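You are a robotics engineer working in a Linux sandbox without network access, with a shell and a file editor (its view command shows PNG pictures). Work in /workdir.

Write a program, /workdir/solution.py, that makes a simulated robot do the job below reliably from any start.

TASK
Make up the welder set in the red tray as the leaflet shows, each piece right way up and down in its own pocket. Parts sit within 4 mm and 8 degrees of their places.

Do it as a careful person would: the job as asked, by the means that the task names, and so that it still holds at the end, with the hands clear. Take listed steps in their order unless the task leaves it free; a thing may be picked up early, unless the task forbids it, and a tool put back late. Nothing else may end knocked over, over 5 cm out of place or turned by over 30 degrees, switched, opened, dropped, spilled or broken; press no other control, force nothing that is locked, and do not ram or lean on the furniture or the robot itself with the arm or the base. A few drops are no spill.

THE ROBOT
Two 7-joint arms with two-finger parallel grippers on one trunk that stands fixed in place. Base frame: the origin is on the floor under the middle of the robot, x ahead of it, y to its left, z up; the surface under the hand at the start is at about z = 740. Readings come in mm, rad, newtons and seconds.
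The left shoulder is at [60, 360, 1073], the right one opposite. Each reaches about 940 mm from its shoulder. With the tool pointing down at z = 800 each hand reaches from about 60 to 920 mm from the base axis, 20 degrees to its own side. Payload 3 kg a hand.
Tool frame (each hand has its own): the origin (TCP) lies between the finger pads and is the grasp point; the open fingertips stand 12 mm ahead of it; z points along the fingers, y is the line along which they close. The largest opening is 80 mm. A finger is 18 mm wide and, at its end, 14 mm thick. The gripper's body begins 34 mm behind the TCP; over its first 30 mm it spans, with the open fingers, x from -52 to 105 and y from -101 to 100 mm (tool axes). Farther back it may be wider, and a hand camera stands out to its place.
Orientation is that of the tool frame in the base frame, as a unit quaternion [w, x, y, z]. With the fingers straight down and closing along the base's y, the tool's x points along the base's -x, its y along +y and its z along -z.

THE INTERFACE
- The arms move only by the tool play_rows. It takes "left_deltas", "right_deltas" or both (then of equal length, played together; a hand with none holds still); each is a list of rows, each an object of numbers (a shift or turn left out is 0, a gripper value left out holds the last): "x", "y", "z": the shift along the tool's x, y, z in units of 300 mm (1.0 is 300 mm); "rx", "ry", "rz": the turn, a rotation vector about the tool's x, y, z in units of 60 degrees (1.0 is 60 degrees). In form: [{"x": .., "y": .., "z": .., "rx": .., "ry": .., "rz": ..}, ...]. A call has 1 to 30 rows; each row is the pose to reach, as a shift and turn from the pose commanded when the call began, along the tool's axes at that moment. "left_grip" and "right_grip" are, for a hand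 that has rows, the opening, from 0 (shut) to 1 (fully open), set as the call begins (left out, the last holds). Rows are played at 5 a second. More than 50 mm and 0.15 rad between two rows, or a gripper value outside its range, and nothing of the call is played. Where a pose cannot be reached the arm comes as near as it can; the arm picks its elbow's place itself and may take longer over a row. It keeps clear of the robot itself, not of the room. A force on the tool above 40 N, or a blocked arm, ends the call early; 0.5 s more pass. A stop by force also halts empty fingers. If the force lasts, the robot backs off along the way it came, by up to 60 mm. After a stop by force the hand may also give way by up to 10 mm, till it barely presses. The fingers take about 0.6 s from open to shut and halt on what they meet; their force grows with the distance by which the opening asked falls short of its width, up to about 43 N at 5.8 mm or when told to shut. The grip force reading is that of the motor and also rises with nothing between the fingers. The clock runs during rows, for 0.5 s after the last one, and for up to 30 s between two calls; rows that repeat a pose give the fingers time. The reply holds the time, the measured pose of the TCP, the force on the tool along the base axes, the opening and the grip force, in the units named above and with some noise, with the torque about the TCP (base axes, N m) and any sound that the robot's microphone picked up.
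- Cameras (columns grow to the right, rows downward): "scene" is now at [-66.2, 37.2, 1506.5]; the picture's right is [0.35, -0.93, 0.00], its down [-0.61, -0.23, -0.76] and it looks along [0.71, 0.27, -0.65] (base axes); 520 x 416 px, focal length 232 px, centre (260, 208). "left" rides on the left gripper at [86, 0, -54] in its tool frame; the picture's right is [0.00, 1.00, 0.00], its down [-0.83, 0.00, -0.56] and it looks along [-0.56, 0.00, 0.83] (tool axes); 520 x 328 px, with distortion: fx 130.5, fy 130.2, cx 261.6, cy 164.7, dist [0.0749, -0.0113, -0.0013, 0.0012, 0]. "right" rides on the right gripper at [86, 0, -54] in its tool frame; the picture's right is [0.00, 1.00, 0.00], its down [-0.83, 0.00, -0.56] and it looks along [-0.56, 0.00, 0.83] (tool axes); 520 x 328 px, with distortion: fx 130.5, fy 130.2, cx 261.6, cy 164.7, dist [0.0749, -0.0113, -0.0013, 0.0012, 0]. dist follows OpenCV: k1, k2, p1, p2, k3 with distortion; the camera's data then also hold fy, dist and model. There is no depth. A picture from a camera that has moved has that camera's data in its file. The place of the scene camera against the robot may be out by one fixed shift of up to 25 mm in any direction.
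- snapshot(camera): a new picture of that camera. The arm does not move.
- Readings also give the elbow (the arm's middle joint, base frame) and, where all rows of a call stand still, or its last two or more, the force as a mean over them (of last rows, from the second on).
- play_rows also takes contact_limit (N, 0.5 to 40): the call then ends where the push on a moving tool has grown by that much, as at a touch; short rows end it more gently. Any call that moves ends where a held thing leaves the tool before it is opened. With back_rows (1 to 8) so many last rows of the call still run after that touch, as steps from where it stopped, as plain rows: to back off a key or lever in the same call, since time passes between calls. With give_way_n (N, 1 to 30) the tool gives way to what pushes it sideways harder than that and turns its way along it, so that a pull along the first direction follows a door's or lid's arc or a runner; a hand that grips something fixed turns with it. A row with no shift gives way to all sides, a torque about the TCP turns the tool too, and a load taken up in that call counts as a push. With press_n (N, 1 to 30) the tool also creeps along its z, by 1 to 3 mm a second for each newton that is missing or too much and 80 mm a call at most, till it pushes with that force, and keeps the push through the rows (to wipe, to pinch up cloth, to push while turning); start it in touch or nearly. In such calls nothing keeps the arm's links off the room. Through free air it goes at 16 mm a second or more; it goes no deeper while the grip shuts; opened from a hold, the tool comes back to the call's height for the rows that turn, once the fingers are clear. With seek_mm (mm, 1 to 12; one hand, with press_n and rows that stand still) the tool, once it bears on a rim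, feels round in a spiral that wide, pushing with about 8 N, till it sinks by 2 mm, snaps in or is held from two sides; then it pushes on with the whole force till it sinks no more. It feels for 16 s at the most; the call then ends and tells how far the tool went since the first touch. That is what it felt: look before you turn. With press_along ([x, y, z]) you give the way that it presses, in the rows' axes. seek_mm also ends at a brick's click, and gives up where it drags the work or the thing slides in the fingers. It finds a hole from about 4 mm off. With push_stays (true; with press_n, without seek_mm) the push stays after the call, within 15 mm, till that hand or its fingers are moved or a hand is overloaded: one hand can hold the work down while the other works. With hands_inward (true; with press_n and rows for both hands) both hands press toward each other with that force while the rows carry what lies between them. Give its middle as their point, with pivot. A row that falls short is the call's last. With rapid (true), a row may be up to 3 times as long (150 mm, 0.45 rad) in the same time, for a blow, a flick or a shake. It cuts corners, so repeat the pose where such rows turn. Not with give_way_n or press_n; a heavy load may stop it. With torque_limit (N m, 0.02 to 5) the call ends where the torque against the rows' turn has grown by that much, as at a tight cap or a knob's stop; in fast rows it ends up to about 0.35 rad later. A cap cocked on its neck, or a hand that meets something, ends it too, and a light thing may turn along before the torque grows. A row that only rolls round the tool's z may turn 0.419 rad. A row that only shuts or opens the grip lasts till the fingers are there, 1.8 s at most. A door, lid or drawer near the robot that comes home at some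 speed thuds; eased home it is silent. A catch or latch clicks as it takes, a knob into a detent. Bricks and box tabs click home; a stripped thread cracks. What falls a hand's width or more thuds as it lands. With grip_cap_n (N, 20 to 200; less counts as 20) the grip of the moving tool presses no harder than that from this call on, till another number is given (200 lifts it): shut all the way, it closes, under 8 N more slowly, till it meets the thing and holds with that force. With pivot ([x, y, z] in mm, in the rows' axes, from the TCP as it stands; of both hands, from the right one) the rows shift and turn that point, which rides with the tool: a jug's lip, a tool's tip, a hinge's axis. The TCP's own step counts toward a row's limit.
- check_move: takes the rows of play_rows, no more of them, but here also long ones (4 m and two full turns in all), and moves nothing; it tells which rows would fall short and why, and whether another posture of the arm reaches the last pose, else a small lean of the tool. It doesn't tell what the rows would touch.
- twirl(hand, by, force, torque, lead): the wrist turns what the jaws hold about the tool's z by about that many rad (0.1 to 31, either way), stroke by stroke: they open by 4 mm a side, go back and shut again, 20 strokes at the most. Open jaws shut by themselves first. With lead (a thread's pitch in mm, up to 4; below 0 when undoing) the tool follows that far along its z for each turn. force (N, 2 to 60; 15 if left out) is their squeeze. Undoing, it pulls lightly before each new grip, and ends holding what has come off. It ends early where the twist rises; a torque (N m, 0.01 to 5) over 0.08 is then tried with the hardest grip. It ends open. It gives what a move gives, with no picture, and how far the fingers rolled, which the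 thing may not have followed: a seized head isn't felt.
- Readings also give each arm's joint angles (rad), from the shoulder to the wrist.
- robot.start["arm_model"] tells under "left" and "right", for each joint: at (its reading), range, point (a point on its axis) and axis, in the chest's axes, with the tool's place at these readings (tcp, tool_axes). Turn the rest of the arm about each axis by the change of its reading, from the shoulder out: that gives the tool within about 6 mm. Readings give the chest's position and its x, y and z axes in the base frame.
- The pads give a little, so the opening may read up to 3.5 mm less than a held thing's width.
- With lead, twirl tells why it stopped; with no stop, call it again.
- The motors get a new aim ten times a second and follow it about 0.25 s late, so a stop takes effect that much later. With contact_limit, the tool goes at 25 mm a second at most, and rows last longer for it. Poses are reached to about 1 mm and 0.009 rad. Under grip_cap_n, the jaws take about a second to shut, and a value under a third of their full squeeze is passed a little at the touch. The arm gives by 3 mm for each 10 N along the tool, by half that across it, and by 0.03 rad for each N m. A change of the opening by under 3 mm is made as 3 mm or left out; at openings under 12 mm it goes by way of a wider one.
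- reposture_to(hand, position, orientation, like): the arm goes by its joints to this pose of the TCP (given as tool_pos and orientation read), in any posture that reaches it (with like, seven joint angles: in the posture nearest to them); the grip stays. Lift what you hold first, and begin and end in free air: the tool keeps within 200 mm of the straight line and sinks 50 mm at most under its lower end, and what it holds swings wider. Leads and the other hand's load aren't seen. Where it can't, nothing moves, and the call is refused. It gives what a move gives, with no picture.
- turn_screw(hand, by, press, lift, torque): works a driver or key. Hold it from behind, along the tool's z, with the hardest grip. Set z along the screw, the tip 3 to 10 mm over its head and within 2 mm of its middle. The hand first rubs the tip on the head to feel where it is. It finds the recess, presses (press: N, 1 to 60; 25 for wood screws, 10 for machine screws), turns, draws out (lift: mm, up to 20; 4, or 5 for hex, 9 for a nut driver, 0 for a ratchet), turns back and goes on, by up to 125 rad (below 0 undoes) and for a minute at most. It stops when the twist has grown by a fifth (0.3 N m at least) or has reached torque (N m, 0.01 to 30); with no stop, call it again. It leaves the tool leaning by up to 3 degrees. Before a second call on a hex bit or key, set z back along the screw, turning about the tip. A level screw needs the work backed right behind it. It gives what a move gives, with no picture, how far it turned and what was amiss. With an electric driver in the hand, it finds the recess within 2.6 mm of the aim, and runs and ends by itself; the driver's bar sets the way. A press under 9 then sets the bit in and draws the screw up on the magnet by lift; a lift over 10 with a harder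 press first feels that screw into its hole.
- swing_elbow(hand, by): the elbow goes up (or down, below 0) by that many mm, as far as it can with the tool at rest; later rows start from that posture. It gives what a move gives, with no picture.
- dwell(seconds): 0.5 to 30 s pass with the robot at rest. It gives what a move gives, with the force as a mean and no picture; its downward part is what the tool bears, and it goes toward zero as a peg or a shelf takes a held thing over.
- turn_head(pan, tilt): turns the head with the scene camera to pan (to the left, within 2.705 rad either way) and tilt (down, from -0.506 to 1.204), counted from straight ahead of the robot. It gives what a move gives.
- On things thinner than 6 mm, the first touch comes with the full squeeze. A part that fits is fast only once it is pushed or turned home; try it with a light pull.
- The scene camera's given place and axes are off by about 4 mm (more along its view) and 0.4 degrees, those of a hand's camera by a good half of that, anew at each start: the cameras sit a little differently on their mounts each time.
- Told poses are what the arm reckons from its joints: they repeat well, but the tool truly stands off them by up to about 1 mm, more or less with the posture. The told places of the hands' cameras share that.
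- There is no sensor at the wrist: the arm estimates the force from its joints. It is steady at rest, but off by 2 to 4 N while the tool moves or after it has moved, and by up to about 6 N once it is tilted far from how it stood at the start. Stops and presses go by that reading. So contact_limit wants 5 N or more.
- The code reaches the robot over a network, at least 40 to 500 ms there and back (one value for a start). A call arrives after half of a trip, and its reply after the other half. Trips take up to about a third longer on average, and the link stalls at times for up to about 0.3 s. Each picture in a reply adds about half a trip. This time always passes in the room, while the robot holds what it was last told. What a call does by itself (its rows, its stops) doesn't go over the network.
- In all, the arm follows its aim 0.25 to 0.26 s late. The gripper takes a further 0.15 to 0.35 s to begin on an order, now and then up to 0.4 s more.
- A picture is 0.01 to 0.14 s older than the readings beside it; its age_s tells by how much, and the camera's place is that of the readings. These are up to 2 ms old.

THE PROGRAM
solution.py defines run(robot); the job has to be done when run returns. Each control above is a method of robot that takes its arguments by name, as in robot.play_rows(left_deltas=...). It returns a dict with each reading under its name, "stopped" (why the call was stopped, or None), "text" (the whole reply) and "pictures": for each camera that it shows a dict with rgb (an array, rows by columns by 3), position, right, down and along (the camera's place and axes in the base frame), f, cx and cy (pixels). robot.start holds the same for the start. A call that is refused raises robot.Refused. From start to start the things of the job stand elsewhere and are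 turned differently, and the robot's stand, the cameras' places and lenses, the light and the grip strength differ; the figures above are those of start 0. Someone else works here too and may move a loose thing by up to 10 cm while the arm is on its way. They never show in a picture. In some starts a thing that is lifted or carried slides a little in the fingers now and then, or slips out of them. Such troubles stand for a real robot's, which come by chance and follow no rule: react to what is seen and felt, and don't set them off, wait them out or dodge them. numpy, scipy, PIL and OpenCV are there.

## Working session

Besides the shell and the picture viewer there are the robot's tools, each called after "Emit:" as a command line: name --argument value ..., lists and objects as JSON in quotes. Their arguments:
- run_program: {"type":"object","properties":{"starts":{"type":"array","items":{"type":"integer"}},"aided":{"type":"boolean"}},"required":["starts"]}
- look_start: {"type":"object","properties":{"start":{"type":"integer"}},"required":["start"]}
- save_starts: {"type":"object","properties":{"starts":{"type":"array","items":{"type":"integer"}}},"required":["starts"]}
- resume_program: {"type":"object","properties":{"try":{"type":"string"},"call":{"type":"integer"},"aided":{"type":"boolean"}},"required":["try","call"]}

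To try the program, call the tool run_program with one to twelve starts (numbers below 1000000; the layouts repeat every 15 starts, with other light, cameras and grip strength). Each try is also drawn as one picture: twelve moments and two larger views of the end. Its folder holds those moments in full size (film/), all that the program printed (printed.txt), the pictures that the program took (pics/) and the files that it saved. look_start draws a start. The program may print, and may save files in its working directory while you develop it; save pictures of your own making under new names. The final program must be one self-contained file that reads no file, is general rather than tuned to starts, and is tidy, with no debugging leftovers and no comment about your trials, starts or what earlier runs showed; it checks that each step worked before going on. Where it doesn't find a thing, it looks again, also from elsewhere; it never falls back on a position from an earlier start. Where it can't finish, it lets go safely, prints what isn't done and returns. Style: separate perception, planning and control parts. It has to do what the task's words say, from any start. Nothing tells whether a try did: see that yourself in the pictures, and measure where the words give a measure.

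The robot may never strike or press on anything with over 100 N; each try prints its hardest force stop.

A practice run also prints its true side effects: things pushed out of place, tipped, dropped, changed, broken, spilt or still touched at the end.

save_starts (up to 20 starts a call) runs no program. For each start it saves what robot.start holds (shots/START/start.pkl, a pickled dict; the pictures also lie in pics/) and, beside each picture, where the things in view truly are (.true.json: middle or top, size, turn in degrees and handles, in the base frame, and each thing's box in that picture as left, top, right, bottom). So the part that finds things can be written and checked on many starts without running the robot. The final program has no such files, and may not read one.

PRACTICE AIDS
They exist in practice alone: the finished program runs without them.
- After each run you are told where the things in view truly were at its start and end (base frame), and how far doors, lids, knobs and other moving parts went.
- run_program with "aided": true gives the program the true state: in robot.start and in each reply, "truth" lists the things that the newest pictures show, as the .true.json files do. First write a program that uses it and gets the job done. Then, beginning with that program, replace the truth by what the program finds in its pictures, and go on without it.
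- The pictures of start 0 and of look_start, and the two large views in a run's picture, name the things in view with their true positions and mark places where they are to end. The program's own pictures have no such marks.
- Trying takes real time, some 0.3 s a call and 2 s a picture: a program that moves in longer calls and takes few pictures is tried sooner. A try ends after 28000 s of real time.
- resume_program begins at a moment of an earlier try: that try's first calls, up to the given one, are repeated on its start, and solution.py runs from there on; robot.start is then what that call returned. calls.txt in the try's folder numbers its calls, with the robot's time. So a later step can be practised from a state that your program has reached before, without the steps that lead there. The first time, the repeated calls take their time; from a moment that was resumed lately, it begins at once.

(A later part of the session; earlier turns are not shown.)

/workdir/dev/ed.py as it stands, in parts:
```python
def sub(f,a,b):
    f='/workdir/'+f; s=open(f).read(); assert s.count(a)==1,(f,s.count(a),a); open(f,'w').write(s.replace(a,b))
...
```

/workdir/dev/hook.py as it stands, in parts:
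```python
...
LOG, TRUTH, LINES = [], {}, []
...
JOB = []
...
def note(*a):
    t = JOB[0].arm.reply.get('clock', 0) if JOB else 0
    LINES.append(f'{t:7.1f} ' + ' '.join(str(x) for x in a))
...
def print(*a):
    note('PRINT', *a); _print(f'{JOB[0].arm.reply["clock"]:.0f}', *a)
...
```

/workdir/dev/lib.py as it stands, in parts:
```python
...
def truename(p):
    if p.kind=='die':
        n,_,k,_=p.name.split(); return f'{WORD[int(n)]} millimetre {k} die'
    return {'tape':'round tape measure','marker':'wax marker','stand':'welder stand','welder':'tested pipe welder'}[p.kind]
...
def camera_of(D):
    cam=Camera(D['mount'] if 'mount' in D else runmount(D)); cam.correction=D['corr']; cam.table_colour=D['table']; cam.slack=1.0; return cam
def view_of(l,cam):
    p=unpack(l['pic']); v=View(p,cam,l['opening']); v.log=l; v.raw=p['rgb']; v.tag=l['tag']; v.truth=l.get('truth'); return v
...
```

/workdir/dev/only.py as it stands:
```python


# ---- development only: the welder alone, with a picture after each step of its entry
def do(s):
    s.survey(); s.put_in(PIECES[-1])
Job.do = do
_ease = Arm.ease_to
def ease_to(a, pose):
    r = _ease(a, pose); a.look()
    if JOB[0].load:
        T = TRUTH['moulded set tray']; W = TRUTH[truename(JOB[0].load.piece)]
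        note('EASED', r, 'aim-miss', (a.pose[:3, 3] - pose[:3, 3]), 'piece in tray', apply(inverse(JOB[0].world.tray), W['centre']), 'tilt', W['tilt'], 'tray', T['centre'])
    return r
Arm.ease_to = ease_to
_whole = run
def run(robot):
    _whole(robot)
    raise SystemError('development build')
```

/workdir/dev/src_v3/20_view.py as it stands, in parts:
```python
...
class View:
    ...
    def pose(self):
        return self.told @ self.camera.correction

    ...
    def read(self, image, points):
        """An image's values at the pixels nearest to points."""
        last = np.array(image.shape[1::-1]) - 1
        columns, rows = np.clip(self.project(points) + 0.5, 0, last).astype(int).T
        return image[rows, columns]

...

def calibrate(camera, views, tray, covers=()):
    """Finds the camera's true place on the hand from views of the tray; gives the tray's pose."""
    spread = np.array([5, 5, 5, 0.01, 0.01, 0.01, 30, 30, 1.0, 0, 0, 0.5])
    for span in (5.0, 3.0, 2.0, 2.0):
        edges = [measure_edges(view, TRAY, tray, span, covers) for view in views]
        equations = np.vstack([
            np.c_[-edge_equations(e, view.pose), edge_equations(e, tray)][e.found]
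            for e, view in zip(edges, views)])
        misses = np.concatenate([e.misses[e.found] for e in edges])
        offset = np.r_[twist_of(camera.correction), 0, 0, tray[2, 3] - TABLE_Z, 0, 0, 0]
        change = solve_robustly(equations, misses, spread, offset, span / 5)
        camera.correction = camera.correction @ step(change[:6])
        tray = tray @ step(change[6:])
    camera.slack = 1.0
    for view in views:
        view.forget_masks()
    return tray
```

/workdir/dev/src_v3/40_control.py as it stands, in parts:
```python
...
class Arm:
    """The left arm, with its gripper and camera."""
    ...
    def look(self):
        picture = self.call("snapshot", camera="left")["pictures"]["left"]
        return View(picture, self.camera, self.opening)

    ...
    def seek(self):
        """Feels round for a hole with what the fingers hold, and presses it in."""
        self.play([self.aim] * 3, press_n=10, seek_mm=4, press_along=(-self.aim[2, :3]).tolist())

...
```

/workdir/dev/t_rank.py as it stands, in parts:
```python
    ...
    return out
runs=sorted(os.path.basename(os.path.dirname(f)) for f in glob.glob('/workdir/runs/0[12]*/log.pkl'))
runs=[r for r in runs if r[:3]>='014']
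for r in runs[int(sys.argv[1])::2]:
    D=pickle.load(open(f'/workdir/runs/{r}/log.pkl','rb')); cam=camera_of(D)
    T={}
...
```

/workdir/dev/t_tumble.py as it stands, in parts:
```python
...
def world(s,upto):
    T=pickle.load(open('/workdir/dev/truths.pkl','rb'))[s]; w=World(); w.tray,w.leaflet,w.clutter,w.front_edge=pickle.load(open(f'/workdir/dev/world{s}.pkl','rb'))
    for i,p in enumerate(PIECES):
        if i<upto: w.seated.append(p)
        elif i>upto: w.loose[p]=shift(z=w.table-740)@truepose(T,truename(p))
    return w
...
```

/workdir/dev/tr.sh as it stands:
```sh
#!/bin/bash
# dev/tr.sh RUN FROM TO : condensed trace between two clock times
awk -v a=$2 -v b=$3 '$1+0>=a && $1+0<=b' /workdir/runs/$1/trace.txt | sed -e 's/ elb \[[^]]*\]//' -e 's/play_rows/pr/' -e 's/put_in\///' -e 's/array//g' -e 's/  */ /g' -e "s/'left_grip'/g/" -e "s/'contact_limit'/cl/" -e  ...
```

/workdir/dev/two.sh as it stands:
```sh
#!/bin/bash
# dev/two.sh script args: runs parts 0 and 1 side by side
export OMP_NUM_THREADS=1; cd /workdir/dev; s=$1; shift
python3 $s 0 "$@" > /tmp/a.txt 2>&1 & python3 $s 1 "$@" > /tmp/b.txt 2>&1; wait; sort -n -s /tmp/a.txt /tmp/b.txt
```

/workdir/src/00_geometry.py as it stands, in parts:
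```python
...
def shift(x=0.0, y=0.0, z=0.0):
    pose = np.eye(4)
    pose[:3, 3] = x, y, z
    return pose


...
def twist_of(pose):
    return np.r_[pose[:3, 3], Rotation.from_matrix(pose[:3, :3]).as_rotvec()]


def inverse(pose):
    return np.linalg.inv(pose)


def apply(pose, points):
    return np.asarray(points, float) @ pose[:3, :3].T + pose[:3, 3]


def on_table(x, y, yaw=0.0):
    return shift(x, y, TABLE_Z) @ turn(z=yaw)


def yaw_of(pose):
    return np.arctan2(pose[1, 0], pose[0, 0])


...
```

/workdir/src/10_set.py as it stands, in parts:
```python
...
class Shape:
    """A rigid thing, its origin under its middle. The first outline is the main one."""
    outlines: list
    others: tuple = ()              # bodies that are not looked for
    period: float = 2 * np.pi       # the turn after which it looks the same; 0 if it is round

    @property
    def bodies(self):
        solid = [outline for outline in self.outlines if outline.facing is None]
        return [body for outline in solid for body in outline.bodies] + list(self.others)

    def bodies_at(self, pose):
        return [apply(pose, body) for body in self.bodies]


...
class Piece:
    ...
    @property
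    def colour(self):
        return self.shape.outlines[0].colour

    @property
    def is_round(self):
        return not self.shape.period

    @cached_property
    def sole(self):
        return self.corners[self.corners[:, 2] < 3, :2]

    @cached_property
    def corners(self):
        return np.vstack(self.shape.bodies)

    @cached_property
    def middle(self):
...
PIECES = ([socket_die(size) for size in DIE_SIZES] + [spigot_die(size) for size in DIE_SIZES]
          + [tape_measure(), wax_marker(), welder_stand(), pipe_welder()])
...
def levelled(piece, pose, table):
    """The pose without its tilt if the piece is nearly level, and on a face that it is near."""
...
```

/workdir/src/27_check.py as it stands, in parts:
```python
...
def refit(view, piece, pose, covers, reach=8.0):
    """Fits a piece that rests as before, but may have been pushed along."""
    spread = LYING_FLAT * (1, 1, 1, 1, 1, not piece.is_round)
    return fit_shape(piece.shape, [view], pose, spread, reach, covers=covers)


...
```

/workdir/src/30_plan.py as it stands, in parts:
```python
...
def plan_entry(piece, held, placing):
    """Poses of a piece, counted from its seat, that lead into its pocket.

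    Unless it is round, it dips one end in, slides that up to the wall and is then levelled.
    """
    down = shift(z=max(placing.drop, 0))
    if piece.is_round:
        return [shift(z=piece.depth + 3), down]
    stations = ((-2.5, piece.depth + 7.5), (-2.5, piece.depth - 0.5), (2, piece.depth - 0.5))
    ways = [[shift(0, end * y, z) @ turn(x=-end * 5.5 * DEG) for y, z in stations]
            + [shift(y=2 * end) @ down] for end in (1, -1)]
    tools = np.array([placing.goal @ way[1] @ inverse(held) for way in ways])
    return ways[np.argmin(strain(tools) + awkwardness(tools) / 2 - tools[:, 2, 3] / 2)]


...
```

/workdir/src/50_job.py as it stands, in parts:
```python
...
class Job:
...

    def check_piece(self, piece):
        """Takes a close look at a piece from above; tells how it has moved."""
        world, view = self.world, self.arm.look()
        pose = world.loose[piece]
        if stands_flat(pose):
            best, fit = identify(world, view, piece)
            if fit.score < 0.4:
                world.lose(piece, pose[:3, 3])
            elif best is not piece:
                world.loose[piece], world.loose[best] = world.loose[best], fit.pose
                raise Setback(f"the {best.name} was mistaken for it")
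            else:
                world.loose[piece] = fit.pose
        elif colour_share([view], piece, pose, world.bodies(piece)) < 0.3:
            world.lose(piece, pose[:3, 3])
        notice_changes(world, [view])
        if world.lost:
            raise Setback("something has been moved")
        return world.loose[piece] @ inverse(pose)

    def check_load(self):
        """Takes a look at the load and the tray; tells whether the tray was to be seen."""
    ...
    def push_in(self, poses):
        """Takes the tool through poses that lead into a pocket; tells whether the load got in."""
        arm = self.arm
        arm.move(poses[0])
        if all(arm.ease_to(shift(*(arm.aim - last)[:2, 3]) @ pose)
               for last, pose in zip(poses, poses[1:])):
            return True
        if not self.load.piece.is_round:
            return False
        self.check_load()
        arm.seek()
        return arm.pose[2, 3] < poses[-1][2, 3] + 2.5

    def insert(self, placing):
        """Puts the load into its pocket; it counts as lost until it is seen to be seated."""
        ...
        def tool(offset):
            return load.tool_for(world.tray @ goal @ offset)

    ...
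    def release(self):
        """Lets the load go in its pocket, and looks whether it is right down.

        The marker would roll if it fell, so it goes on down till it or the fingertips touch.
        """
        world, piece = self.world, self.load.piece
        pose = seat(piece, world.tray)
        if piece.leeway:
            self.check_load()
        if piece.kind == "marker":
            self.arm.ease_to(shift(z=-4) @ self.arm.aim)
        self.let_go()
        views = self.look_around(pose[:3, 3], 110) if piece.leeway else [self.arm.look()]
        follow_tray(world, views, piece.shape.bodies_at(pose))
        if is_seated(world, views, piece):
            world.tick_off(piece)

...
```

```bash
cd /workdir && cat > dev/t_cal.py <<'E'
from lib import *
import lib, inspect
runs=sorted(os.path.basename(os.path.dirname(f)) for f in glob.glob('/workdir/runs/0[12]*/log.pkl'))
runs=[r for r in runs if r[:3]>='014']
src=open('/workdir/src/20_view.py').read(); src=src[src.index('def calibrate'):]
for r in runs[int(sys.argv[1])::2]:
    D=pickle.load(open(f'/workdir/runs/{r}/log.pkl','rb')); line=[]
    for sp in (1.0,0.03):
        exec(src.replace('30, 30, 1.0,',f'30, 30, {sp},'),lib.__dict__)
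        cam=camera_of(D); views=[view_of(l,cam) for l in D['log'][:10]]
        tray=D['log'][10]['tray']
        T=[t for l in D['log'][:10] for t in l['truth'] if t['name']=='moulded set tray'][-1]
        tray=on_table(*T['centre'][:2],yaw_of(tray))
        for _ in range(2): tray=lib.calibrate(cam,views,tray)
        errs=[]
        for l in D['log'][10:]:
            if l['tag'].endswith('check_piece'):
                p=PIECES[l['piece']]; t=[t for t in l['truth'] if t['name']==truename(p)]
                if not t or t[0]['tilt'] or not p.is_round or abs(t[0]['centre'][2]-740-p.corners[:,2].max()/2)>1.5: continue
                v=view_of(l,cam); pose=shift(*t[0]['centre'][:2],tray[2,3]); f=refit(v,p,pose,[])
                errs.append(np.r_[(v.tool[:3,:3].T@(f.pose[:3,3]-pose[:3,3]))[:2],f.score])
        errs=np.array(errs) if errs else np.zeros((1,3))
        line.append(f'z {tray[2,3]-740:5.1f} corr {twist_of(cam.correction)[:3].round(1)} n{len(errs)} err {errs.mean(0)}')
    print(r,' | '.join(line),flush=True)
E
time dev/two.sh t_cal.py
```

```text
014_start16 z  -0.2 corr [ 0.9  0.7 -2.4] n9 err [-0.26 -0.4   0.83] | z  -0.0 corr [ 0.9  0.9 -2.6] n9 err [-0.27 -0.4   0.83]
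014_start19 z  -2.0 corr [-0.3  1.1  3. ] n9 err [-0.24  0.48  0.81] | z  -0.0 corr [-0.3  2.4  1.3] n9 err [-0.39  0.47  0.81]
016_start31 z  -0.4 corr [ 0.3 -0.4 -2. ] n9 err [0.05 0.76 0.77] | z  -0.0 corr [ 0.3 -0.2 -2.3] n9 err [0.02 0.76 0.77]
016_start35 z   0.3 corr [-0.2  0.8  0. ] n11 err [ 0.31 -0.52  0.74] | z   0.0 corr [-0.2  0.6  0.2] n11 err [ 0.32 -0.52  0.74]
016_start39 z  -1.1 corr [ 2.5 -0.1  0.4] n11 err [-0.36 -0.33  0.75] | z  -0.0 corr [ 2.5  0.7 -0.5] n11 err [-0.42 -0.32  0.75]
016_start33 z  -1.2 corr [-0.8  0.5  1.3] n13 err [-0.48 -0.15  0.75] | z  -0.0 corr [-0.8  1.3  0.3] n13 err [-0.52 -0.15  0.75]
016_start36 z  -1.7 corr [ 0.7 -1.1 -1.4] n12 err [-0.71  0.22  0.78] | z  -0.0 corr [ 0.7  0.  -2.7] n12 err [-0.78  0.24  0.77]
016_start43 z  -1.1 corr [2.  1.8 0.7] n9 err [0.32 0.05 0.8 ] | z  -0.0 corr [ 2.   2.5 -0.1] n9 err [0.28 0.05 0.79]
018_start32 z  -2.0 corr [0.9 0.5 0.4] n11 err [ 0.22 -0.54  0.8 ] | z  -0.0 corr [ 0.9  1.8 -1.3] n11 err [ 0.15 -0.54  0.8 ]
018_start37 z  -0.9 corr [-0.6 -0.6 -1.1] n10 err [-0.07  0.14  0.8 ] | z  -0.0 corr [-0.6 -0.  -1.8] n10 err [-0.1   0.17  0.8 ]
018_start47 z  -0.6 corr [-0.4  0.9  1.7] n10 err [-0.78  0.07  0.81] | z  -0.0 corr [-0.4  1.3  1.3] n10 err [-0.8   0.07  0.81]
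018_start34 z  -1.1 corr [ 0.9 -2.6  2.8] n10 err [-0.58  0.7   0.75] | z  -0.0 corr [ 0.9 -1.9  1.9] n10 err [-0.72  0.71  0.75]
018_start38 z  -1.1 corr [0.6 0.3 3. ] n10 err [-0.5   0.09  0.81] | z  -0.0 corr [0.6 1.  2.2] n10 err [-0.56  0.09  0.81]
019_start29 z  -1.4 corr [-2.3  0.6  2.6] n9 err [ 0.02 -0.01  0.78] | z  -0.0 corr [-2.3  1.5  1.4] n9 err [-0.07 -0.    0.78]
019_start47 z  -0.3 corr [-0.4  1.   1.4] n9 err [-0.31  0.2   0.85] | z  -0.0 corr [-0.4  1.2  1.1] n9 err [-0.31  0.2   0.85]
019_start21 z  -0.8 corr [-0.6 -0.6 -4.5] n9 err [-0.46  0.17  0.73] | z  -0.0 corr [-0.6 -0.1 -5.2] n9 err [-0.48  0.17  0.73]
019_start38 z  -1.0 corr [0.8 0.2 3. ] n10 err [-0.31 -0.19  0.75] | z  -0.0 corr [0.8 0.9 2.1] n10 err [-0.37 -0.19  0.75]
021_start66 z  -2.4 corr [ 2.2 -1.2 -2.3] n1 err [0. 0. 0.] | z  -0.0 corr [ 2.3  0.4 -4.2] n1 err [0. 0. 0.]
021_start72 z  -1.2 corr [ 2.1  1.2 -2.8] n1 err [0. 0. 0.] | z  -0.0 corr [ 2.1  2.  -3.8] n1 err [0. 0. 0.]
021_start62 z   0.0 corr [ 0.9  0.1 -0.2] n1 err [0. 0. 0.] | z  -0.0 corr [ 0.9  0.1 -0.2] n1 err [0. 0. 0.]
021_start68 z  -0.5 corr [-2.9  1.4 -0.3] n1 err [0. 0. 0.] | z  -0.0 corr [-2.9  1.7 -0.7] n1 err [0. 0. 0.]
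real	0m32.508s
user	1m0.669s
sys	0m0.734s
```

```bash
cd /workdir && python3 - <<'E'
import sys; sys.path.insert(0,'dev')
from ed import *
sub('src/20_view.py','30, 30, 1.0, 0, 0, 0.5','30, 30, 0.4, 0, 0, 0.5')
sub('src/10_set.py','''    @cached_property
    def sole(self):''','''    @property
    def is_slender(self):
        """Such a piece would swing between the pads if one end were pressed on a rim."""
        return self.leeway > 0

    @cached_property
    def sole(self):''')
sub('src/30_plan.py','''    Unless it is round, it dips one end in, slides that up to the wall and is then levelled.
''','''    A slender one dips one end in, slides that up to the wall and is then levelled.
''')
sub('src/30_plan.py','''    if piece.is_round:
        return [shift(z=piece.depth + 3), down]''','''    if not piece.is_slender:
        return [shift(z=piece.depth + 3), down]''')
sub('src/50_job.py','''        if not self.load.piece.is_round:
            return False''','''        if self.load.piece.is_slender:
            return False''')
sub('src/50_job.py','''        if piece.leeway:
            self.check_load()''','''        if piece.is_slender:
            self.check_load()''')
sub('src/50_job.py','110) if piece.leeway else','110) if piece.is_slender else')
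E
awk 'length>100' src/*.py; cat >> dev/only.py <<'E'
_seek = Arm.seek
def seek(a):
    _seek(a); a.look()
    T = TRUTH['moulded set tray']; W = TRUTH[truename(JOB[0].load.piece)]
    note('SOUGHT', 'piece in tray', apply(inverse(JOB[0].world.tray), W['centre']), 'tilt', W['tilt'], 'tray', T['centre'], a.reply['text'][-300:].replace('\n', ' '))
Arm.seek = seek
E
dev/build.sh dev/hook.py dev/only.py
```

```text
2144 solution.py
```

Emit:
run_program --starts '[62,66,68,72,4,9]' --aided true

```text
start 62: the program crashed; ended at 107 s after 42 calls; force stops 0; side effects: none; picture: runs/022_start62/film.png
truly, at the start (base frame, mm): moulded set tray middle [485.0, 498.0, 752.0], turned -167.0 degrees; twenty millimetre socket die middle [471.0, 162.0, 754.0], turned 108.0 degrees; twenty millimetre spigot die middle [520.0, 276.0, 755.0], turned -7.0 degrees; twenty-five millimetre socket die middle [377.0, 85.0, 755.0], turned 15.0 degrees; twenty-five millimetre spigot die middle [672.0, 106.0, 756.0], turned 18.0 degrees; thirty-two millimetre socket die middle [369.0, 177.0, 756.0], turned -74.0 degrees; thirty-two millimetre spigot die middle [596.0, 255.0, 757.0], turned -119.0 degrees; forty millimetre socket die middle [692.0, 188.0, 758.0], turned -30.0 degrees; forty millimetre spigot die middle [562.0, 120.0, 759.0], turned -86.0 degrees; tested pipe welder middle [565.0, 778.0, 768.0], turned -11.0 degrees; welder stand middle [551.0, 963.0, 759.0], turned -42.0 degrees; wax marker middle [675.0, 928.0, 748.0], turned -3.0 degrees; round tape measure middle [303.0, 781.0, 751.0], turned 58.0 degrees; ceramic spacer middle [500.0, 5.0, 752.0], turned -90.0 degrees; ceramic spacer middle [552.0, 5.0, 752.0], turned -90.0 degrees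; short spacer middle [605.0, 20.0, 747.0], turned -90.0 degrees
truly, at the end (base frame, mm): moulded set tray middle [485.0, 498.0, 752.0], turned -167.0 degrees; twenty millimetre socket die middle [471.0, 162.0, 754.0], turned 108.0 degrees; twenty millimetre spigot die middle [520.0, 276.0, 755.0], turned -7.0 degrees; twenty-five millimetre socket die middle [377.0, 85.0, 755.0], turned 15.0 degrees; twenty-five millimetre spigot die middle [672.0, 106.0, 756.0], turned 18.0 degrees; thirty-two millimetre socket die middle [369.0, 177.0, 756.0], turned -74.0 degrees; thirty-two millimetre spigot die middle [596.0, 255.0, 757.0], turned -119.0 degrees; forty millimetre socket die middle [692.0, 188.0, 758.0], turned -30.0 degrees; forty millimetre spigot die middle [562.0, 120.0, 759.0], turned -86.0 degrees; tested pipe welder middle [498.0, 441.0, 776.0], turned -167.0 degrees; wax marker middle [675.0, 928.0, 748.0], turned -3.0 degrees; leaflet middle [834.0, 503.0, 873.0], turned -90.0 degrees; mounting flange middle [515.0, -555.0, 747.0], turned -90.0 degrees
107 Not done: 20 mm socket die, 25 mm socket die, 32 mm socket die, 40 mm socket die, 20 mm spigot die, 25 mm spigot die, 32 mm spigot die, 40 mm spigot die, tape measure, wax marker, welder stand.
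Traceback (most recent call last):
  File "solution.py", line 2138, in run
    raise SystemError('development build')
SystemError: development build

start 66: the program crashed; ended at 148 s after 52 calls; force stops 1, the hardest at 40 N; side effects: none; picture: runs/022_start66/film.png
truly, at the start (base frame, mm): moulded set tray middle [485.0, 375.0, 752.0], turned 161.0 degrees; twenty millimetre socket die middle [401.0, 129.0, 754.0], turned 33.0 degrees; twenty millimetre spigot die middle [659.0, -18.0, 755.0], turned 123.0 degrees; twenty-five millimetre socket die middle [369.0, 45.0, 755.0], turned 45.0 degrees; twenty-five millimetre spigot die middle [769.0, 96.0, 756.0], turned 147.0 degrees; thirty-two millimetre socket die middle [756.0, -35.0, 756.0], turned -26.0 degrees; thirty-two millimetre spigot die middle [515.0, 146.0, 757.0], turned -49.0 degrees; forty millimetre socket die middle [531.0, 69.0, 758.0], turned -151.0 degrees; forty millimetre spigot die middle [701.0, 97.0, 759.0], turned -171.0 degrees; tested pipe welder middle [548.0, 665.0, 768.0], turned 1.0 degrees; welder stand middle [811.0, 759.0, 759.0], turned -152.0 degrees; wax marker middle [696.0, 791.0, 748.0], turned 0.0 degrees; round tape measure middle [566.0, 796.0, 751.0], turned 96.0 degrees; ceramic spacer middle [500.0, -95.0, 752.0], turned -90.0 degrees; ceramic spacer middle [552.0, -95.0, 752.0], turned -90.0 degrees; short spacer middle [605.0, -80.0, 747.0], turned -90.0 degrees
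truly, at the end (base frame, mm): moulded set tray middle [483.0, 375.0, 752.0], turned 160.0 degrees; twenty millimetre socket die middle [401.0, 129.0, 754.0], turned 33.0 degrees; twenty millimetre spigot die middle [659.0, -18.0, 755.0], turned 123.0 degrees; twenty-five millimetre socket die middle [369.0, 45.0, 755.0], turned 45.0 degrees; twenty-five millimetre spigot die middle [769.0, 96.0, 756.0], turned 147.0 degrees; thirty-two millimetre socket die middle [756.0, -35.0, 756.0], turned -26.0 degrees; thirty-two millimetre spigot die middle [515.0, 146.0, 757.0], turned -49.0 degrees; forty millimetre socket die middle [531.0, 69.0, 758.0], turned -151.0 degrees; forty millimetre spigot die middle [701.0, 97.0, 759.0], turned -171.0 degrees; tested pipe welder middle [463.0, 320.0, 776.0], turned 160.0 degrees; welder stand middle [811.0, 759.0, 759.0], turned -152.0 degrees; leaflet middle [844.0, 360.0, 873.0], turned -90.0 degrees; mounting flange middle [515.0, -655.0, 747.0], turned -90.0 degrees; heat shield middle [510.0, -225.0, 747.0], turned -90.0 degrees
107 pipe welder: it has slid in the fingers.
148 Not done: 20 mm socket die, 25 mm socket die, 32 mm socket die, 40 mm socket die, 20 mm spigot die, 25 mm spigot die, 32 mm spigot die, 40 mm spigot die, tape measure, wax marker, welder stand.
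Traceback (most recent call last):
  File "solution.py", line 2138, in run
    raise SystemError('development build')
SystemError: development build

start 68: the program crashed; ended at 142 s after 52 calls; force stops 0; side effects: none; picture: runs/022_start68/film.png
truly, at the start (base frame, mm): moulded set tray middle [654.0, 424.0, 752.0], turned -87.0 degrees; twenty millimetre socket die middle [719.0, 112.0, 754.0], turned -171.0 degrees; twenty millimetre spigot die middle [705.0, 15.0, 755.0], turned 116.0 degrees; twenty-five millimetre socket die middle [574.0, 88.0, 755.0], turned 118.0 degrees; twenty-five millimetre spigot die middle [853.0, 113.0, 756.0], turned 129.0 degrees; thirty-two millimetre socket die middle [565.0, 177.0, 756.0], turned -101.0 degrees; thirty-two millimetre spigot die middle [646.0, 148.0, 757.0], turned -20.0 degrees; forty millimetre socket die middle [372.0, 294.0, 758.0], turned 110.0 degrees; forty millimetre spigot die middle [784.0, 158.0, 759.0], turned 27.0 degrees; tested pipe welder middle [647.0, 668.0, 768.0], turned 2.0 degrees; welder stand middle [629.0, 867.0, 759.0], turned 91.0 degrees; wax marker middle [866.0, 724.0, 748.0], turned -87.0 degrees; round tape measure middle [348.0, 603.0, 751.0], turned 48.0 degrees; ceramic spacer middle [550.0, -45.0, 752.0], turned -90.0 degrees; ceramic spacer middle [602.0, -45.0, 752.0], turned -90.0 degrees; short spacer middle [655.0, -30.0, 747.0], turned -90.0 degrees
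truly, at the end (base frame, mm): moulded set tray middle [654.0, 424.0, 752.0], turned -87.0 degrees; twenty millimetre socket die middle [719.0, 112.0, 754.0], turned -171.0 degrees; twenty millimetre spigot die middle [705.0, 15.0, 755.0], turned 116.0 degrees; twenty-five millimetre socket die middle [574.0, 88.0, 755.0], turned 118.0 degrees; twenty-five millimetre spigot die middle [853.0, 113.0, 756.0], turned 129.0 degrees; thirty-two millimetre socket die middle [565.0, 177.0, 756.0], turned -101.0 degrees; thirty-two millimetre spigot die middle [646.0, 148.0, 757.0], turned -20.0 degrees; forty millimetre socket die middle [372.0, 294.0, 758.0], turned 110.0 degrees; forty millimetre spigot die middle [784.0, 158.0, 759.0], turned 27.0 degrees; tested pipe welder middle [713.0, 428.0, 776.0], turned -86.0 degrees; wax marker middle [866.0, 724.0, 748.0], turned -87.0 degrees; leaflet middle [924.0, 420.0, 873.0], turned -90.0 degrees; mounting flange middle [565.0, -605.0, 747.0], turned -90.0 degrees
77 pipe welder: something has been moved.
142 Not done: 20 mm socket die, 25 mm socket die, 32 mm socket die, 40 mm socket die, 20 mm spigot die, 25 mm spigot die, 32 mm spigot die, 40 mm spigot die, tape measure, wax marker, welder stand.
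Traceback (most recent call last):
  File "solution.py", line 2138, in run
    raise SystemError('development build')
SystemError: development build

start 72: the program crashed; ended at 145 s after 51 calls; force stops 0; side effects: none; picture: runs/022_start72/film.png
truly, at the start (base frame, mm): moulded set tray middle [620.0, 366.0, 752.0], turned -93.0 degrees; twenty millimetre socket die middle [806.0, 70.0, 754.0], turned -109.0 degrees; twenty millimetre spigot die middle [423.0, 186.0, 755.0], turned 167.0 degrees; twenty-five millimetre socket die middle [452.0, 16.0, 755.0], turned -80.0 degrees; twenty-five millimetre spigot die middle [694.0, 2.0, 756.0], turned 69.0 degrees; thirty-two millimetre socket die middle [316.0, 279.0, 756.0], turned -125.0 degrees; thirty-two millimetre spigot die middle [481.0, 156.0, 757.0], turned 11.0 degrees; forty millimetre socket die middle [702.0, 112.0, 758.0], turned 46.0 degrees; forty millimetre spigot die middle [597.0, 104.0, 759.0], turned 41.0 degrees; tested pipe welder middle [599.0, 640.0, 768.0], turned 1.0 degrees; welder stand middle [672.0, 866.0, 759.0], turned -93.0 degrees; wax marker middle [774.0, 798.0, 748.0], turned -147.0 degrees; round tape measure middle [607.0, 788.0, 751.0], turned 32.0 degrees; ceramic spacer middle [500.0, -95.0, 752.0], turned -90.0 degrees; ceramic spacer middle [552.0, -95.0, 752.0], turned -90.0 degrees; short spacer middle [605.0, -80.0, 747.0], turned -90.0 degrees
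truly, at the end (base frame, mm): moulded set tray middle [620.0, 366.0, 752.0], turned -93.0 degrees; twenty millimetre socket die middle [806.0, 70.0, 754.0], turned -109.0 degrees; twenty millimetre spigot die middle [423.0, 186.0, 755.0], turned 167.0 degrees; twenty-five millimetre socket die middle [452.0, 16.0, 755.0], turned -80.0 degrees; twenty-five millimetre spigot die middle [694.0, 2.0, 756.0], turned 69.0 degrees; thirty-two millimetre socket die middle [316.0, 279.0, 756.0], turned -125.0 degrees; thirty-two millimetre spigot die middle [481.0, 156.0, 757.0], turned 11.0 degrees; forty millimetre socket die middle [702.0, 112.0, 758.0], turned 46.0 degrees; forty millimetre spigot die middle [597.0, 104.0, 759.0], turned 41.0 degrees; tested pipe welder middle [678.0, 362.0, 776.0], turned -93.0 degrees; welder stand middle [672.0, 866.0, 759.0], turned -93.0 degrees; wax marker middle [774.0, 798.0, 748.0], turned -147.0 degrees; round tape measure middle [607.0, 788.0, 751.0], turned 32.0 degrees; leaflet middle [874.0, 380.0, 873.0], turned -91.0 degrees; mounting flange middle [515.0, -655.0, 747.0], turned -90.0 degrees; heat shield middle [510.0, -225.0, 747.0], turned -90.0 degrees
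78 pipe welder: something has been moved.
145 Not done: 20 mm socket die, 25 mm socket die, 32 mm socket die, 40 mm socket die, 20 mm spigot die, 25 mm spigot die, 32 mm spigot die, 40 mm spigot die, tape measure, wax marker, welder stand.
Traceback (most recent call last):
  File "solution.py", line 2138, in run
    raise SystemError('development build')
SystemError: development build

start 4: the program crashed; ended at 113 s after 41 calls; force stops 0; side effects: none; picture: runs/022_start4/film.png
truly, at the start (base frame, mm): moulded set tray middle [604.0, 359.0, 752.0], turned -100.0 degrees; twenty millimetre socket die middle [806.0, 93.0, 754.0], turned 45.0 degrees; twenty millimetre spigot die middle [402.0, 218.0, 755.0], turned 157.0 degrees; twenty-five millimetre socket die middle [402.0, 61.0, 755.0], turned -16.0 degrees; twenty-five millimetre spigot die middle [744.0, 56.0, 756.0], turned 166.0 degrees; thirty-two millimetre socket die middle [590.0, 92.0, 756.0], turned 147.0 degrees; thirty-two millimetre spigot die middle [585.0, -3.0, 757.0], turned -139.0 degrees; forty millimetre socket die middle [305.0, 344.0, 758.0], turned 45.0 degrees; forty millimetre spigot die middle [496.0, 52.0, 759.0], turned -121.0 degrees; tested pipe welder middle [543.0, 628.0, 768.0], turned 2.0 degrees; welder stand middle [645.0, 780.0, 759.0], turned -69.0 degrees; wax marker middle [680.0, 857.0, 748.0], turned 96.0 degrees; round tape measure middle [487.0, 841.0, 751.0], turned 87.0 degrees; short spacer middle [605.0, -80.0, 747.0], turned -90.0 degrees; short spacer middle [657.0, -80.0, 747.0], turned -90.0 degrees; ceramic spacer middle [552.0, -95.0, 752.0], turned -90.0 degrees
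truly, at the end (base frame, mm): moulded set tray middle [604.0, 359.0, 752.0], turned -100.0 degrees; twenty millimetre socket die middle [806.0, 93.0, 754.0], turned 45.0 degrees; twenty millimetre spigot die middle [402.0, 218.0, 755.0], turned 157.0 degrees; twenty-five millimetre socket die middle [402.0, 61.0, 755.0], turned -16.0 degrees; twenty-five millimetre spigot die middle [744.0, 56.0, 756.0], turned 166.0 degrees; thirty-two millimetre socket die middle [590.0, 92.0, 756.0], turned 147.0 degrees; thirty-two millimetre spigot die middle [585.0, -3.0, 757.0], turned -139.0 degrees; forty millimetre socket die middle [305.0, 344.0, 758.0], turned 45.0 degrees; forty millimetre spigot die middle [496.0, 52.0, 759.0], turned -121.0 degrees; tested pipe welder middle [662.0, 348.0, 776.0], turned -100.0 degrees; welder stand middle [645.0, 780.0, 759.0], turned -69.0 degrees; wax marker middle [680.0, 857.0, 748.0], turned 96.0 degrees; leaflet middle [870.0, 385.0, 873.0], turned -90.0 degrees; mounting flange middle [515.0, -655.0, 747.0], turned -90.0 degrees; heat shield middle [510.0, -225.0, 747.0], turned -90.0 degrees
113 Not done: 20 mm socket die, 25 mm socket die, 32 mm socket die, 40 mm socket die, 20 mm spigot die, 25 mm spigot die, 32 mm spigot die, 40 mm spigot die, tape measure, wax marker, welder stand.
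Traceback (most recent call last):
  File "solution.py", line 2138, in run
    raise SystemError('development build')
SystemError: development build

start 9: the program crashed; ended at 101 s after 42 calls; force stops 0; side effects: none; picture: runs/022_start9/film.png
truly, at the start (base frame, mm): moulded set tray middle [600.0, 412.0, 752.0], turned -92.0 degrees; twenty millimetre socket die middle [707.0, 198.0, 754.0], turned 171.0 degrees; twenty millimetre spigot die middle [809.0, 73.0, 755.0], turned -139.0 degrees; twenty-five millimetre socket die middle [677.0, 135.0, 755.0], turned -69.0 degrees; twenty-five millimetre spigot die middle [518.0, 107.0, 756.0], turned 131.0 degrees; thirty-two millimetre socket die middle [323.0, 52.0, 756.0], turned 125.0 degrees; thirty-two millimetre spigot die middle [427.0, 62.0, 757.0], turned -122.0 degrees; forty millimetre socket die middle [404.0, 261.0, 758.0], turned -176.0 degrees; forty millimetre spigot die middle [573.0, 198.0, 759.0], turned -94.0 degrees; tested pipe welder middle [607.0, 655.0, 768.0], turned -3.0 degrees; welder stand middle [573.0, 846.0, 759.0], turned 14.0 degrees; wax marker middle [762.0, 827.0, 748.0], turned -51.0 degrees; round tape measure middle [309.0, 489.0, 751.0], turned -94.0 degrees; cartridge heater middle [675.0, -94.0, 776.0], turned -90.0 degrees; ceramic spacer middle [552.0, -45.0, 752.0], turned -90.0 degrees; short spacer middle [605.0, -30.0, 747.0], turned -90.0 degrees
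truly, at the end (base frame, mm): moulded set tray middle [600.0, 412.0, 752.0], turned -92.0 degrees; twenty millimetre socket die middle [707.0, 198.0, 754.0], turned 171.0 degrees; twenty millimetre spigot die middle [809.0, 73.0, 755.0], turned -139.0 degrees; twenty-five millimetre socket die middle [677.0, 135.0, 755.0], turned -69.0 degrees; twenty-five millimetre spigot die middle [518.0, 107.0, 756.0], turned 131.0 degrees; thirty-two millimetre socket die middle [323.0, 52.0, 756.0], turned 125.0 degrees; thirty-two millimetre spigot die middle [427.0, 62.0, 757.0], turned -122.0 degrees; forty millimetre socket die middle [404.0, 261.0, 758.0], turned -176.0 degrees; forty millimetre spigot die middle [573.0, 198.0, 759.0], turned -94.0 degrees; tested pipe welder middle [659.0, 410.0, 776.0], turned -92.0 degrees; welder stand middle [573.0, 846.0, 759.0], turned 14.0 degrees; wax marker middle [762.0, 827.0, 748.0], turned -51.0 degrees; round tape measure middle [309.0, 489.0, 751.0], turned -94.0 degrees; leaflet middle [868.0, 415.0, 873.0], turned -91.0 degrees; mounting flange middle [515.0, -605.0, 747.0], turned -90.0 degrees
101 Not done: 20 mm socket die, 25 mm socket die, 32 mm socket die, 40 mm socket die, 20 mm spigot die, 25 mm spigot die, 32 mm spigot die, 40 mm spigot die, tape measure, wax marker, welder stand.
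Traceback (most recent call last):
  File "solution.py", line 2138, in run
    raise SystemError('development build')
SystemError: development build
```

```bash
cd /workdir; for s in 62 66 68 72 4 9; do echo == $s; grep -E "EASED|SOUGHT" runs/022_start$s/trace.txt | cut -c1-170; done;  dev/tr.sh 022_start66 85 125 330 | grep -v "fit " | head -40
```

```text
== 62
  101.6 EASED True aim-miss [-0.2  0.3 -0.3] piece in tray [-0.6 59.4 35.8] tilt 0 tray [485.0, 498.0, 752.0]
== 66
  120.2 EASED False aim-miss [-0.3 -0.5 16.4] piece in tray [ 0.3 60.2 53. ] tilt 0 tray [485.0, 375.0, 752.0]
  141.5 SOUGHT piece in tray [ 3.7 59.3 37. ] tilt 0 tray [483.0, 375.0, 752.0] orce: 0.0 right_joint angles: [0.274, -0.927, -0.471, 2.693, -0.382, 1.337, 0.07] right_el
== 68
  137.3 EASED True aim-miss [0.5 0.2 0.2] piece in tray [ 0.4 59.5 37.2] tilt 0 tray [654.0, 424.0, 752.0]
== 72
  139.6 EASED True aim-miss [-0.2  0.2 -0.1] piece in tray [ 0.7 58.6 37.4] tilt 0 tray [620.0, 366.0, 752.0]
== 4
  106.8 EASED True aim-miss [ 0.  -0.2 -0.1] piece in tray [ 0.2 59.2 36.4] tilt 0 tray [604.0, 359.0, 752.0]
== 9
   96.0 EASED True aim-miss [0.2 0.  0.4] piece in tray [ 0.6 58.8 36.2] tilt 0 tray [600.0, 412.0, 752.0]
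 85.0 look 10 take/check_piece ([548.0, 665.0, 768.0], 1.0, 0, 'in tool', ([-12.6, -32.9, 59.1]))
 85.0 pr 2 {} [515.3 652.3 827.3] [90.2 0.2 0.2] F [-0.7, -0.3, 0.7] M [-0.05, -0.25, 0.11] o 80.1 
 86.7 pr 10 {cl: 8} [515.5 652.3 780.9] [90.6 0.2 0.2] F [0.0, 0.3, 2.0] M [-0.1, 0.0, 0.1] o 80.1 
 89.6 pr 1 {g: 0.0} [515.6 652.1 780.6] [90.6 0.3 0.2] F [-1.3, -1.1, 0.9] M [0.11, 0.34, 0.18] o 58.1 
 91.7 look 11 take ([549.0, 665.0, 768.0], 1.0, 0, 'in tool', ([-12.6, -33.6, 12.4]))
 91.7 INSERT drop -11.0 cost 1.4
 91.7 pr 3 {} [515.1 652.3 824.7] [90.6 0.4 0.2] F [1.2, -1.1, -5.9] M [-0.08, 0.29, -0.06] o 58.1 
 94.3 pr 28 {} [509.4 486.6 824.6] [-9.1 0.3 0.1] F [-0.9, 2.1, -3.9] M [-0.09, 0.05, 0.1] o 58.1 
 100.8 pr 28 {} [503.1 320.2 825.7] [-108.8 0.6 0.1] F [0.1, 1.9, -4.8] M [-0.23, -0.14, -0.04] o 58.1 
 107.2 look 12 insert/check_load ([467.0, 319.0, 812.0], 161.0, 2, 'in tool', ([-12.8, -33.9, 13.3]))
 107.2 SLIDE [-0. -0. 0.5 0. 2. 0. ]
 107.2 PRINT pipe welder: it has slid in the fingers.
 107.2 INSERT drop -11.3 cost 1.5
 107.2 pr 2 {} [503.4 320.9 826.6] [-108.8 0.6 0.1] F [-0.2, 1.6, -5.0] M [-0.17, -0.23, -0.07] o 58.1 
 109.4 pr 2 {} [503.4 321.1 826.7] [-108.7 0.5 -1.5] F [0.9, 1.1, -4.1] M [-0.13, -0.12, 0.03] o 58.1 
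 110.6 look 13 insert/check_load ([467.0, 319.0, 813.0], 161.0, 1, 'in tool', ([-13.3, -33.9, 13.8]))
 110.6 pr 3 {cl: 8} [502.9 320.8 813.3] [-108.8 0.5 -1.7] F [-0.2, 0.6, -3.7] M [-0.07, -0.26, 0.25] o 58.1 
 112.8 look 14 insert/check_load ([467.0, 319.0, 800.0], 161.0, 0, 'in tool', ([-12.9, -33.5, 13.4]))
 112.8 pr 2 {} [503. 321. 808.5] [-108.8 0.4 -1.7] F [-0.2, 0.7, -3.1] M [-0.05, -0.26, 0.26] o 58.1 
 114.8 pr 8 {cl: 6} [502.4 321.2 805.6] [-108.8 0.4 -1.7] F [-0.2, 0.6, -4.5] M [-0.07, -0.22, 0.02] o 58.1 stopped in row 3 TOUCH; the commanded pose now lies on the row's line, as far along as the tool got
 116.2 dwell 0 {'seconds': 0.5} [502.5 321.1 805.5] [-108.8 0.4 -1.7] F [-0.1, 0.5, -4.6] M [-0.07, -0.21, 0.02] o 58.1 
 117.5 pr 7 {cl: 6} [503.2 320.4 805.4] [-108.8 0.4 -1.7] F [-0.2, 0.3, -4.6] M [-0.05, -0.19, 0.01] o 58.1 stopped in row 3 TOUCH; the commanded pose now lies on the row's line, as far along as the tool got
 118.9 dwell 0 {'seconds': 0.5} [502.6 320.2 805.3] [-108.8 0.4 -1.7] F [0.0, 0.3, -4.3] M [-0.01, -0.17, 0.04] o 58.1 
 120.2 look 15 insert/push_in ([466.0, 318.0, 792.0], 161.0, 0, 'in tool', ([-13.5, -34. , 13.5]))
 120.2 EASED False aim-miss [-0.3 -0.5 16.4] piece in tray [ 0.3 60.2 53. ] tilt 0 tray [485.0, 375.0, 752.0]
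 120.2 look 16 insert/push_in/check_load ([466.0, 318.0, 792.0], 161.0, 0, 'in tool', ([-13.5, -34. , 13.5]))
 120.2 pr 3 {'press_n': 10, 'seek_mm': 4, 'press_along': [0.029066630885332463, -0.006246628793816819, 0.9995579575981015]} [498.6 320.7 787.5] [-110.4 0.5 -1.9] F [0.8, 0.9, -5.3] M [-0.17, -0.22, -0.01] o 58.1 stopped in row 3 (left hand): the force on the tool passed its limit at 40 N (the readings are from after the stop); t
```

```bash
cd /workdir && sed -i 's/press_n=10, seek_mm=4/press_n=7, seek_mm=4/' src/40_control.py && cat dev/inject.py && cat dev/build.sh && dev/build.sh dev/hook.py dev/inject.py
```

```text
# ---- development only: lets pieces fall on purpose, to exercise the recovery
RNG, DROPPED = [], set()
_insert = Job.insert
def insert(s, placing):
    if not RNG: RNG.append(np.random.default_rng(int(abs(s.arm.robot.start['left_tool_pos'][0] * 1000 + s.arm.robot.start['right_tool_pos'][1] * 10))))
    rng, p, arm, w = RNG[0], s.load.piece, s.arm, s.world
    if p not in DROPPED:
        DROPPED.add(p)
        if rng.random() < CHANCE.get(p.kind, 0.5):
            tool = s.load.tool_for(placing.goal)
            back = (arm.aim[:3, 3] - tool[:3, 3]) * (1, 1, 0); far = np.linalg.norm(back); back /= far
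            tilted = rng.random() < 0.3 and p.kind != 'welder'
            d = min(rng.choice([rng.uniform(8, 30), rng.uniform(30, 170)]) + 120 * tilted, far)
            s.carry(shift(*back * (d + 15)) @ tool)
            if tilted:
                arm.rise(45); st = stances_of(arm.aim)
                st[4:] = (0, 48 * DEG) if p.kind != 'stand' else (35 * DEG, 0)
                arm.glide(st)
            note('INJECT', p.name, 'tilted' * int(tilted), 'short by', round(d), 'height', round(float(s.load.pose_at(arm.aim)[2, 3] - w.table)))
            wide, arm.hold = arm.hold + 14, None
            arm.play([shift(*-back * k * 8) @ arm.aim for k in (1, 2, 3)], wide)
            raise Setback('INJECTED drop')
    return _insert(s, placing)
CHANCE = {'welder': 0.6, 'stand': 0.8, 'marker': 0.7, 'tape': 0.7}
Job.insert = insert
_say = _print
_print = lambda *a: None if 'INJECTED' in str(a) else _say(*a)
_whole = run
def run(robot):
    _whole(robot)
    raise SystemError('development build with deliberate drops')
#!/bin/bash
# dev/build.sh [extra files]: solution.py = all of src + extras (dev/hook.py for logging)
cd /workdir; cat src/*.py "$@" > solution.py; python3 -m py_compile solution.py && wc -l solution.py
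2153 solution.py
```

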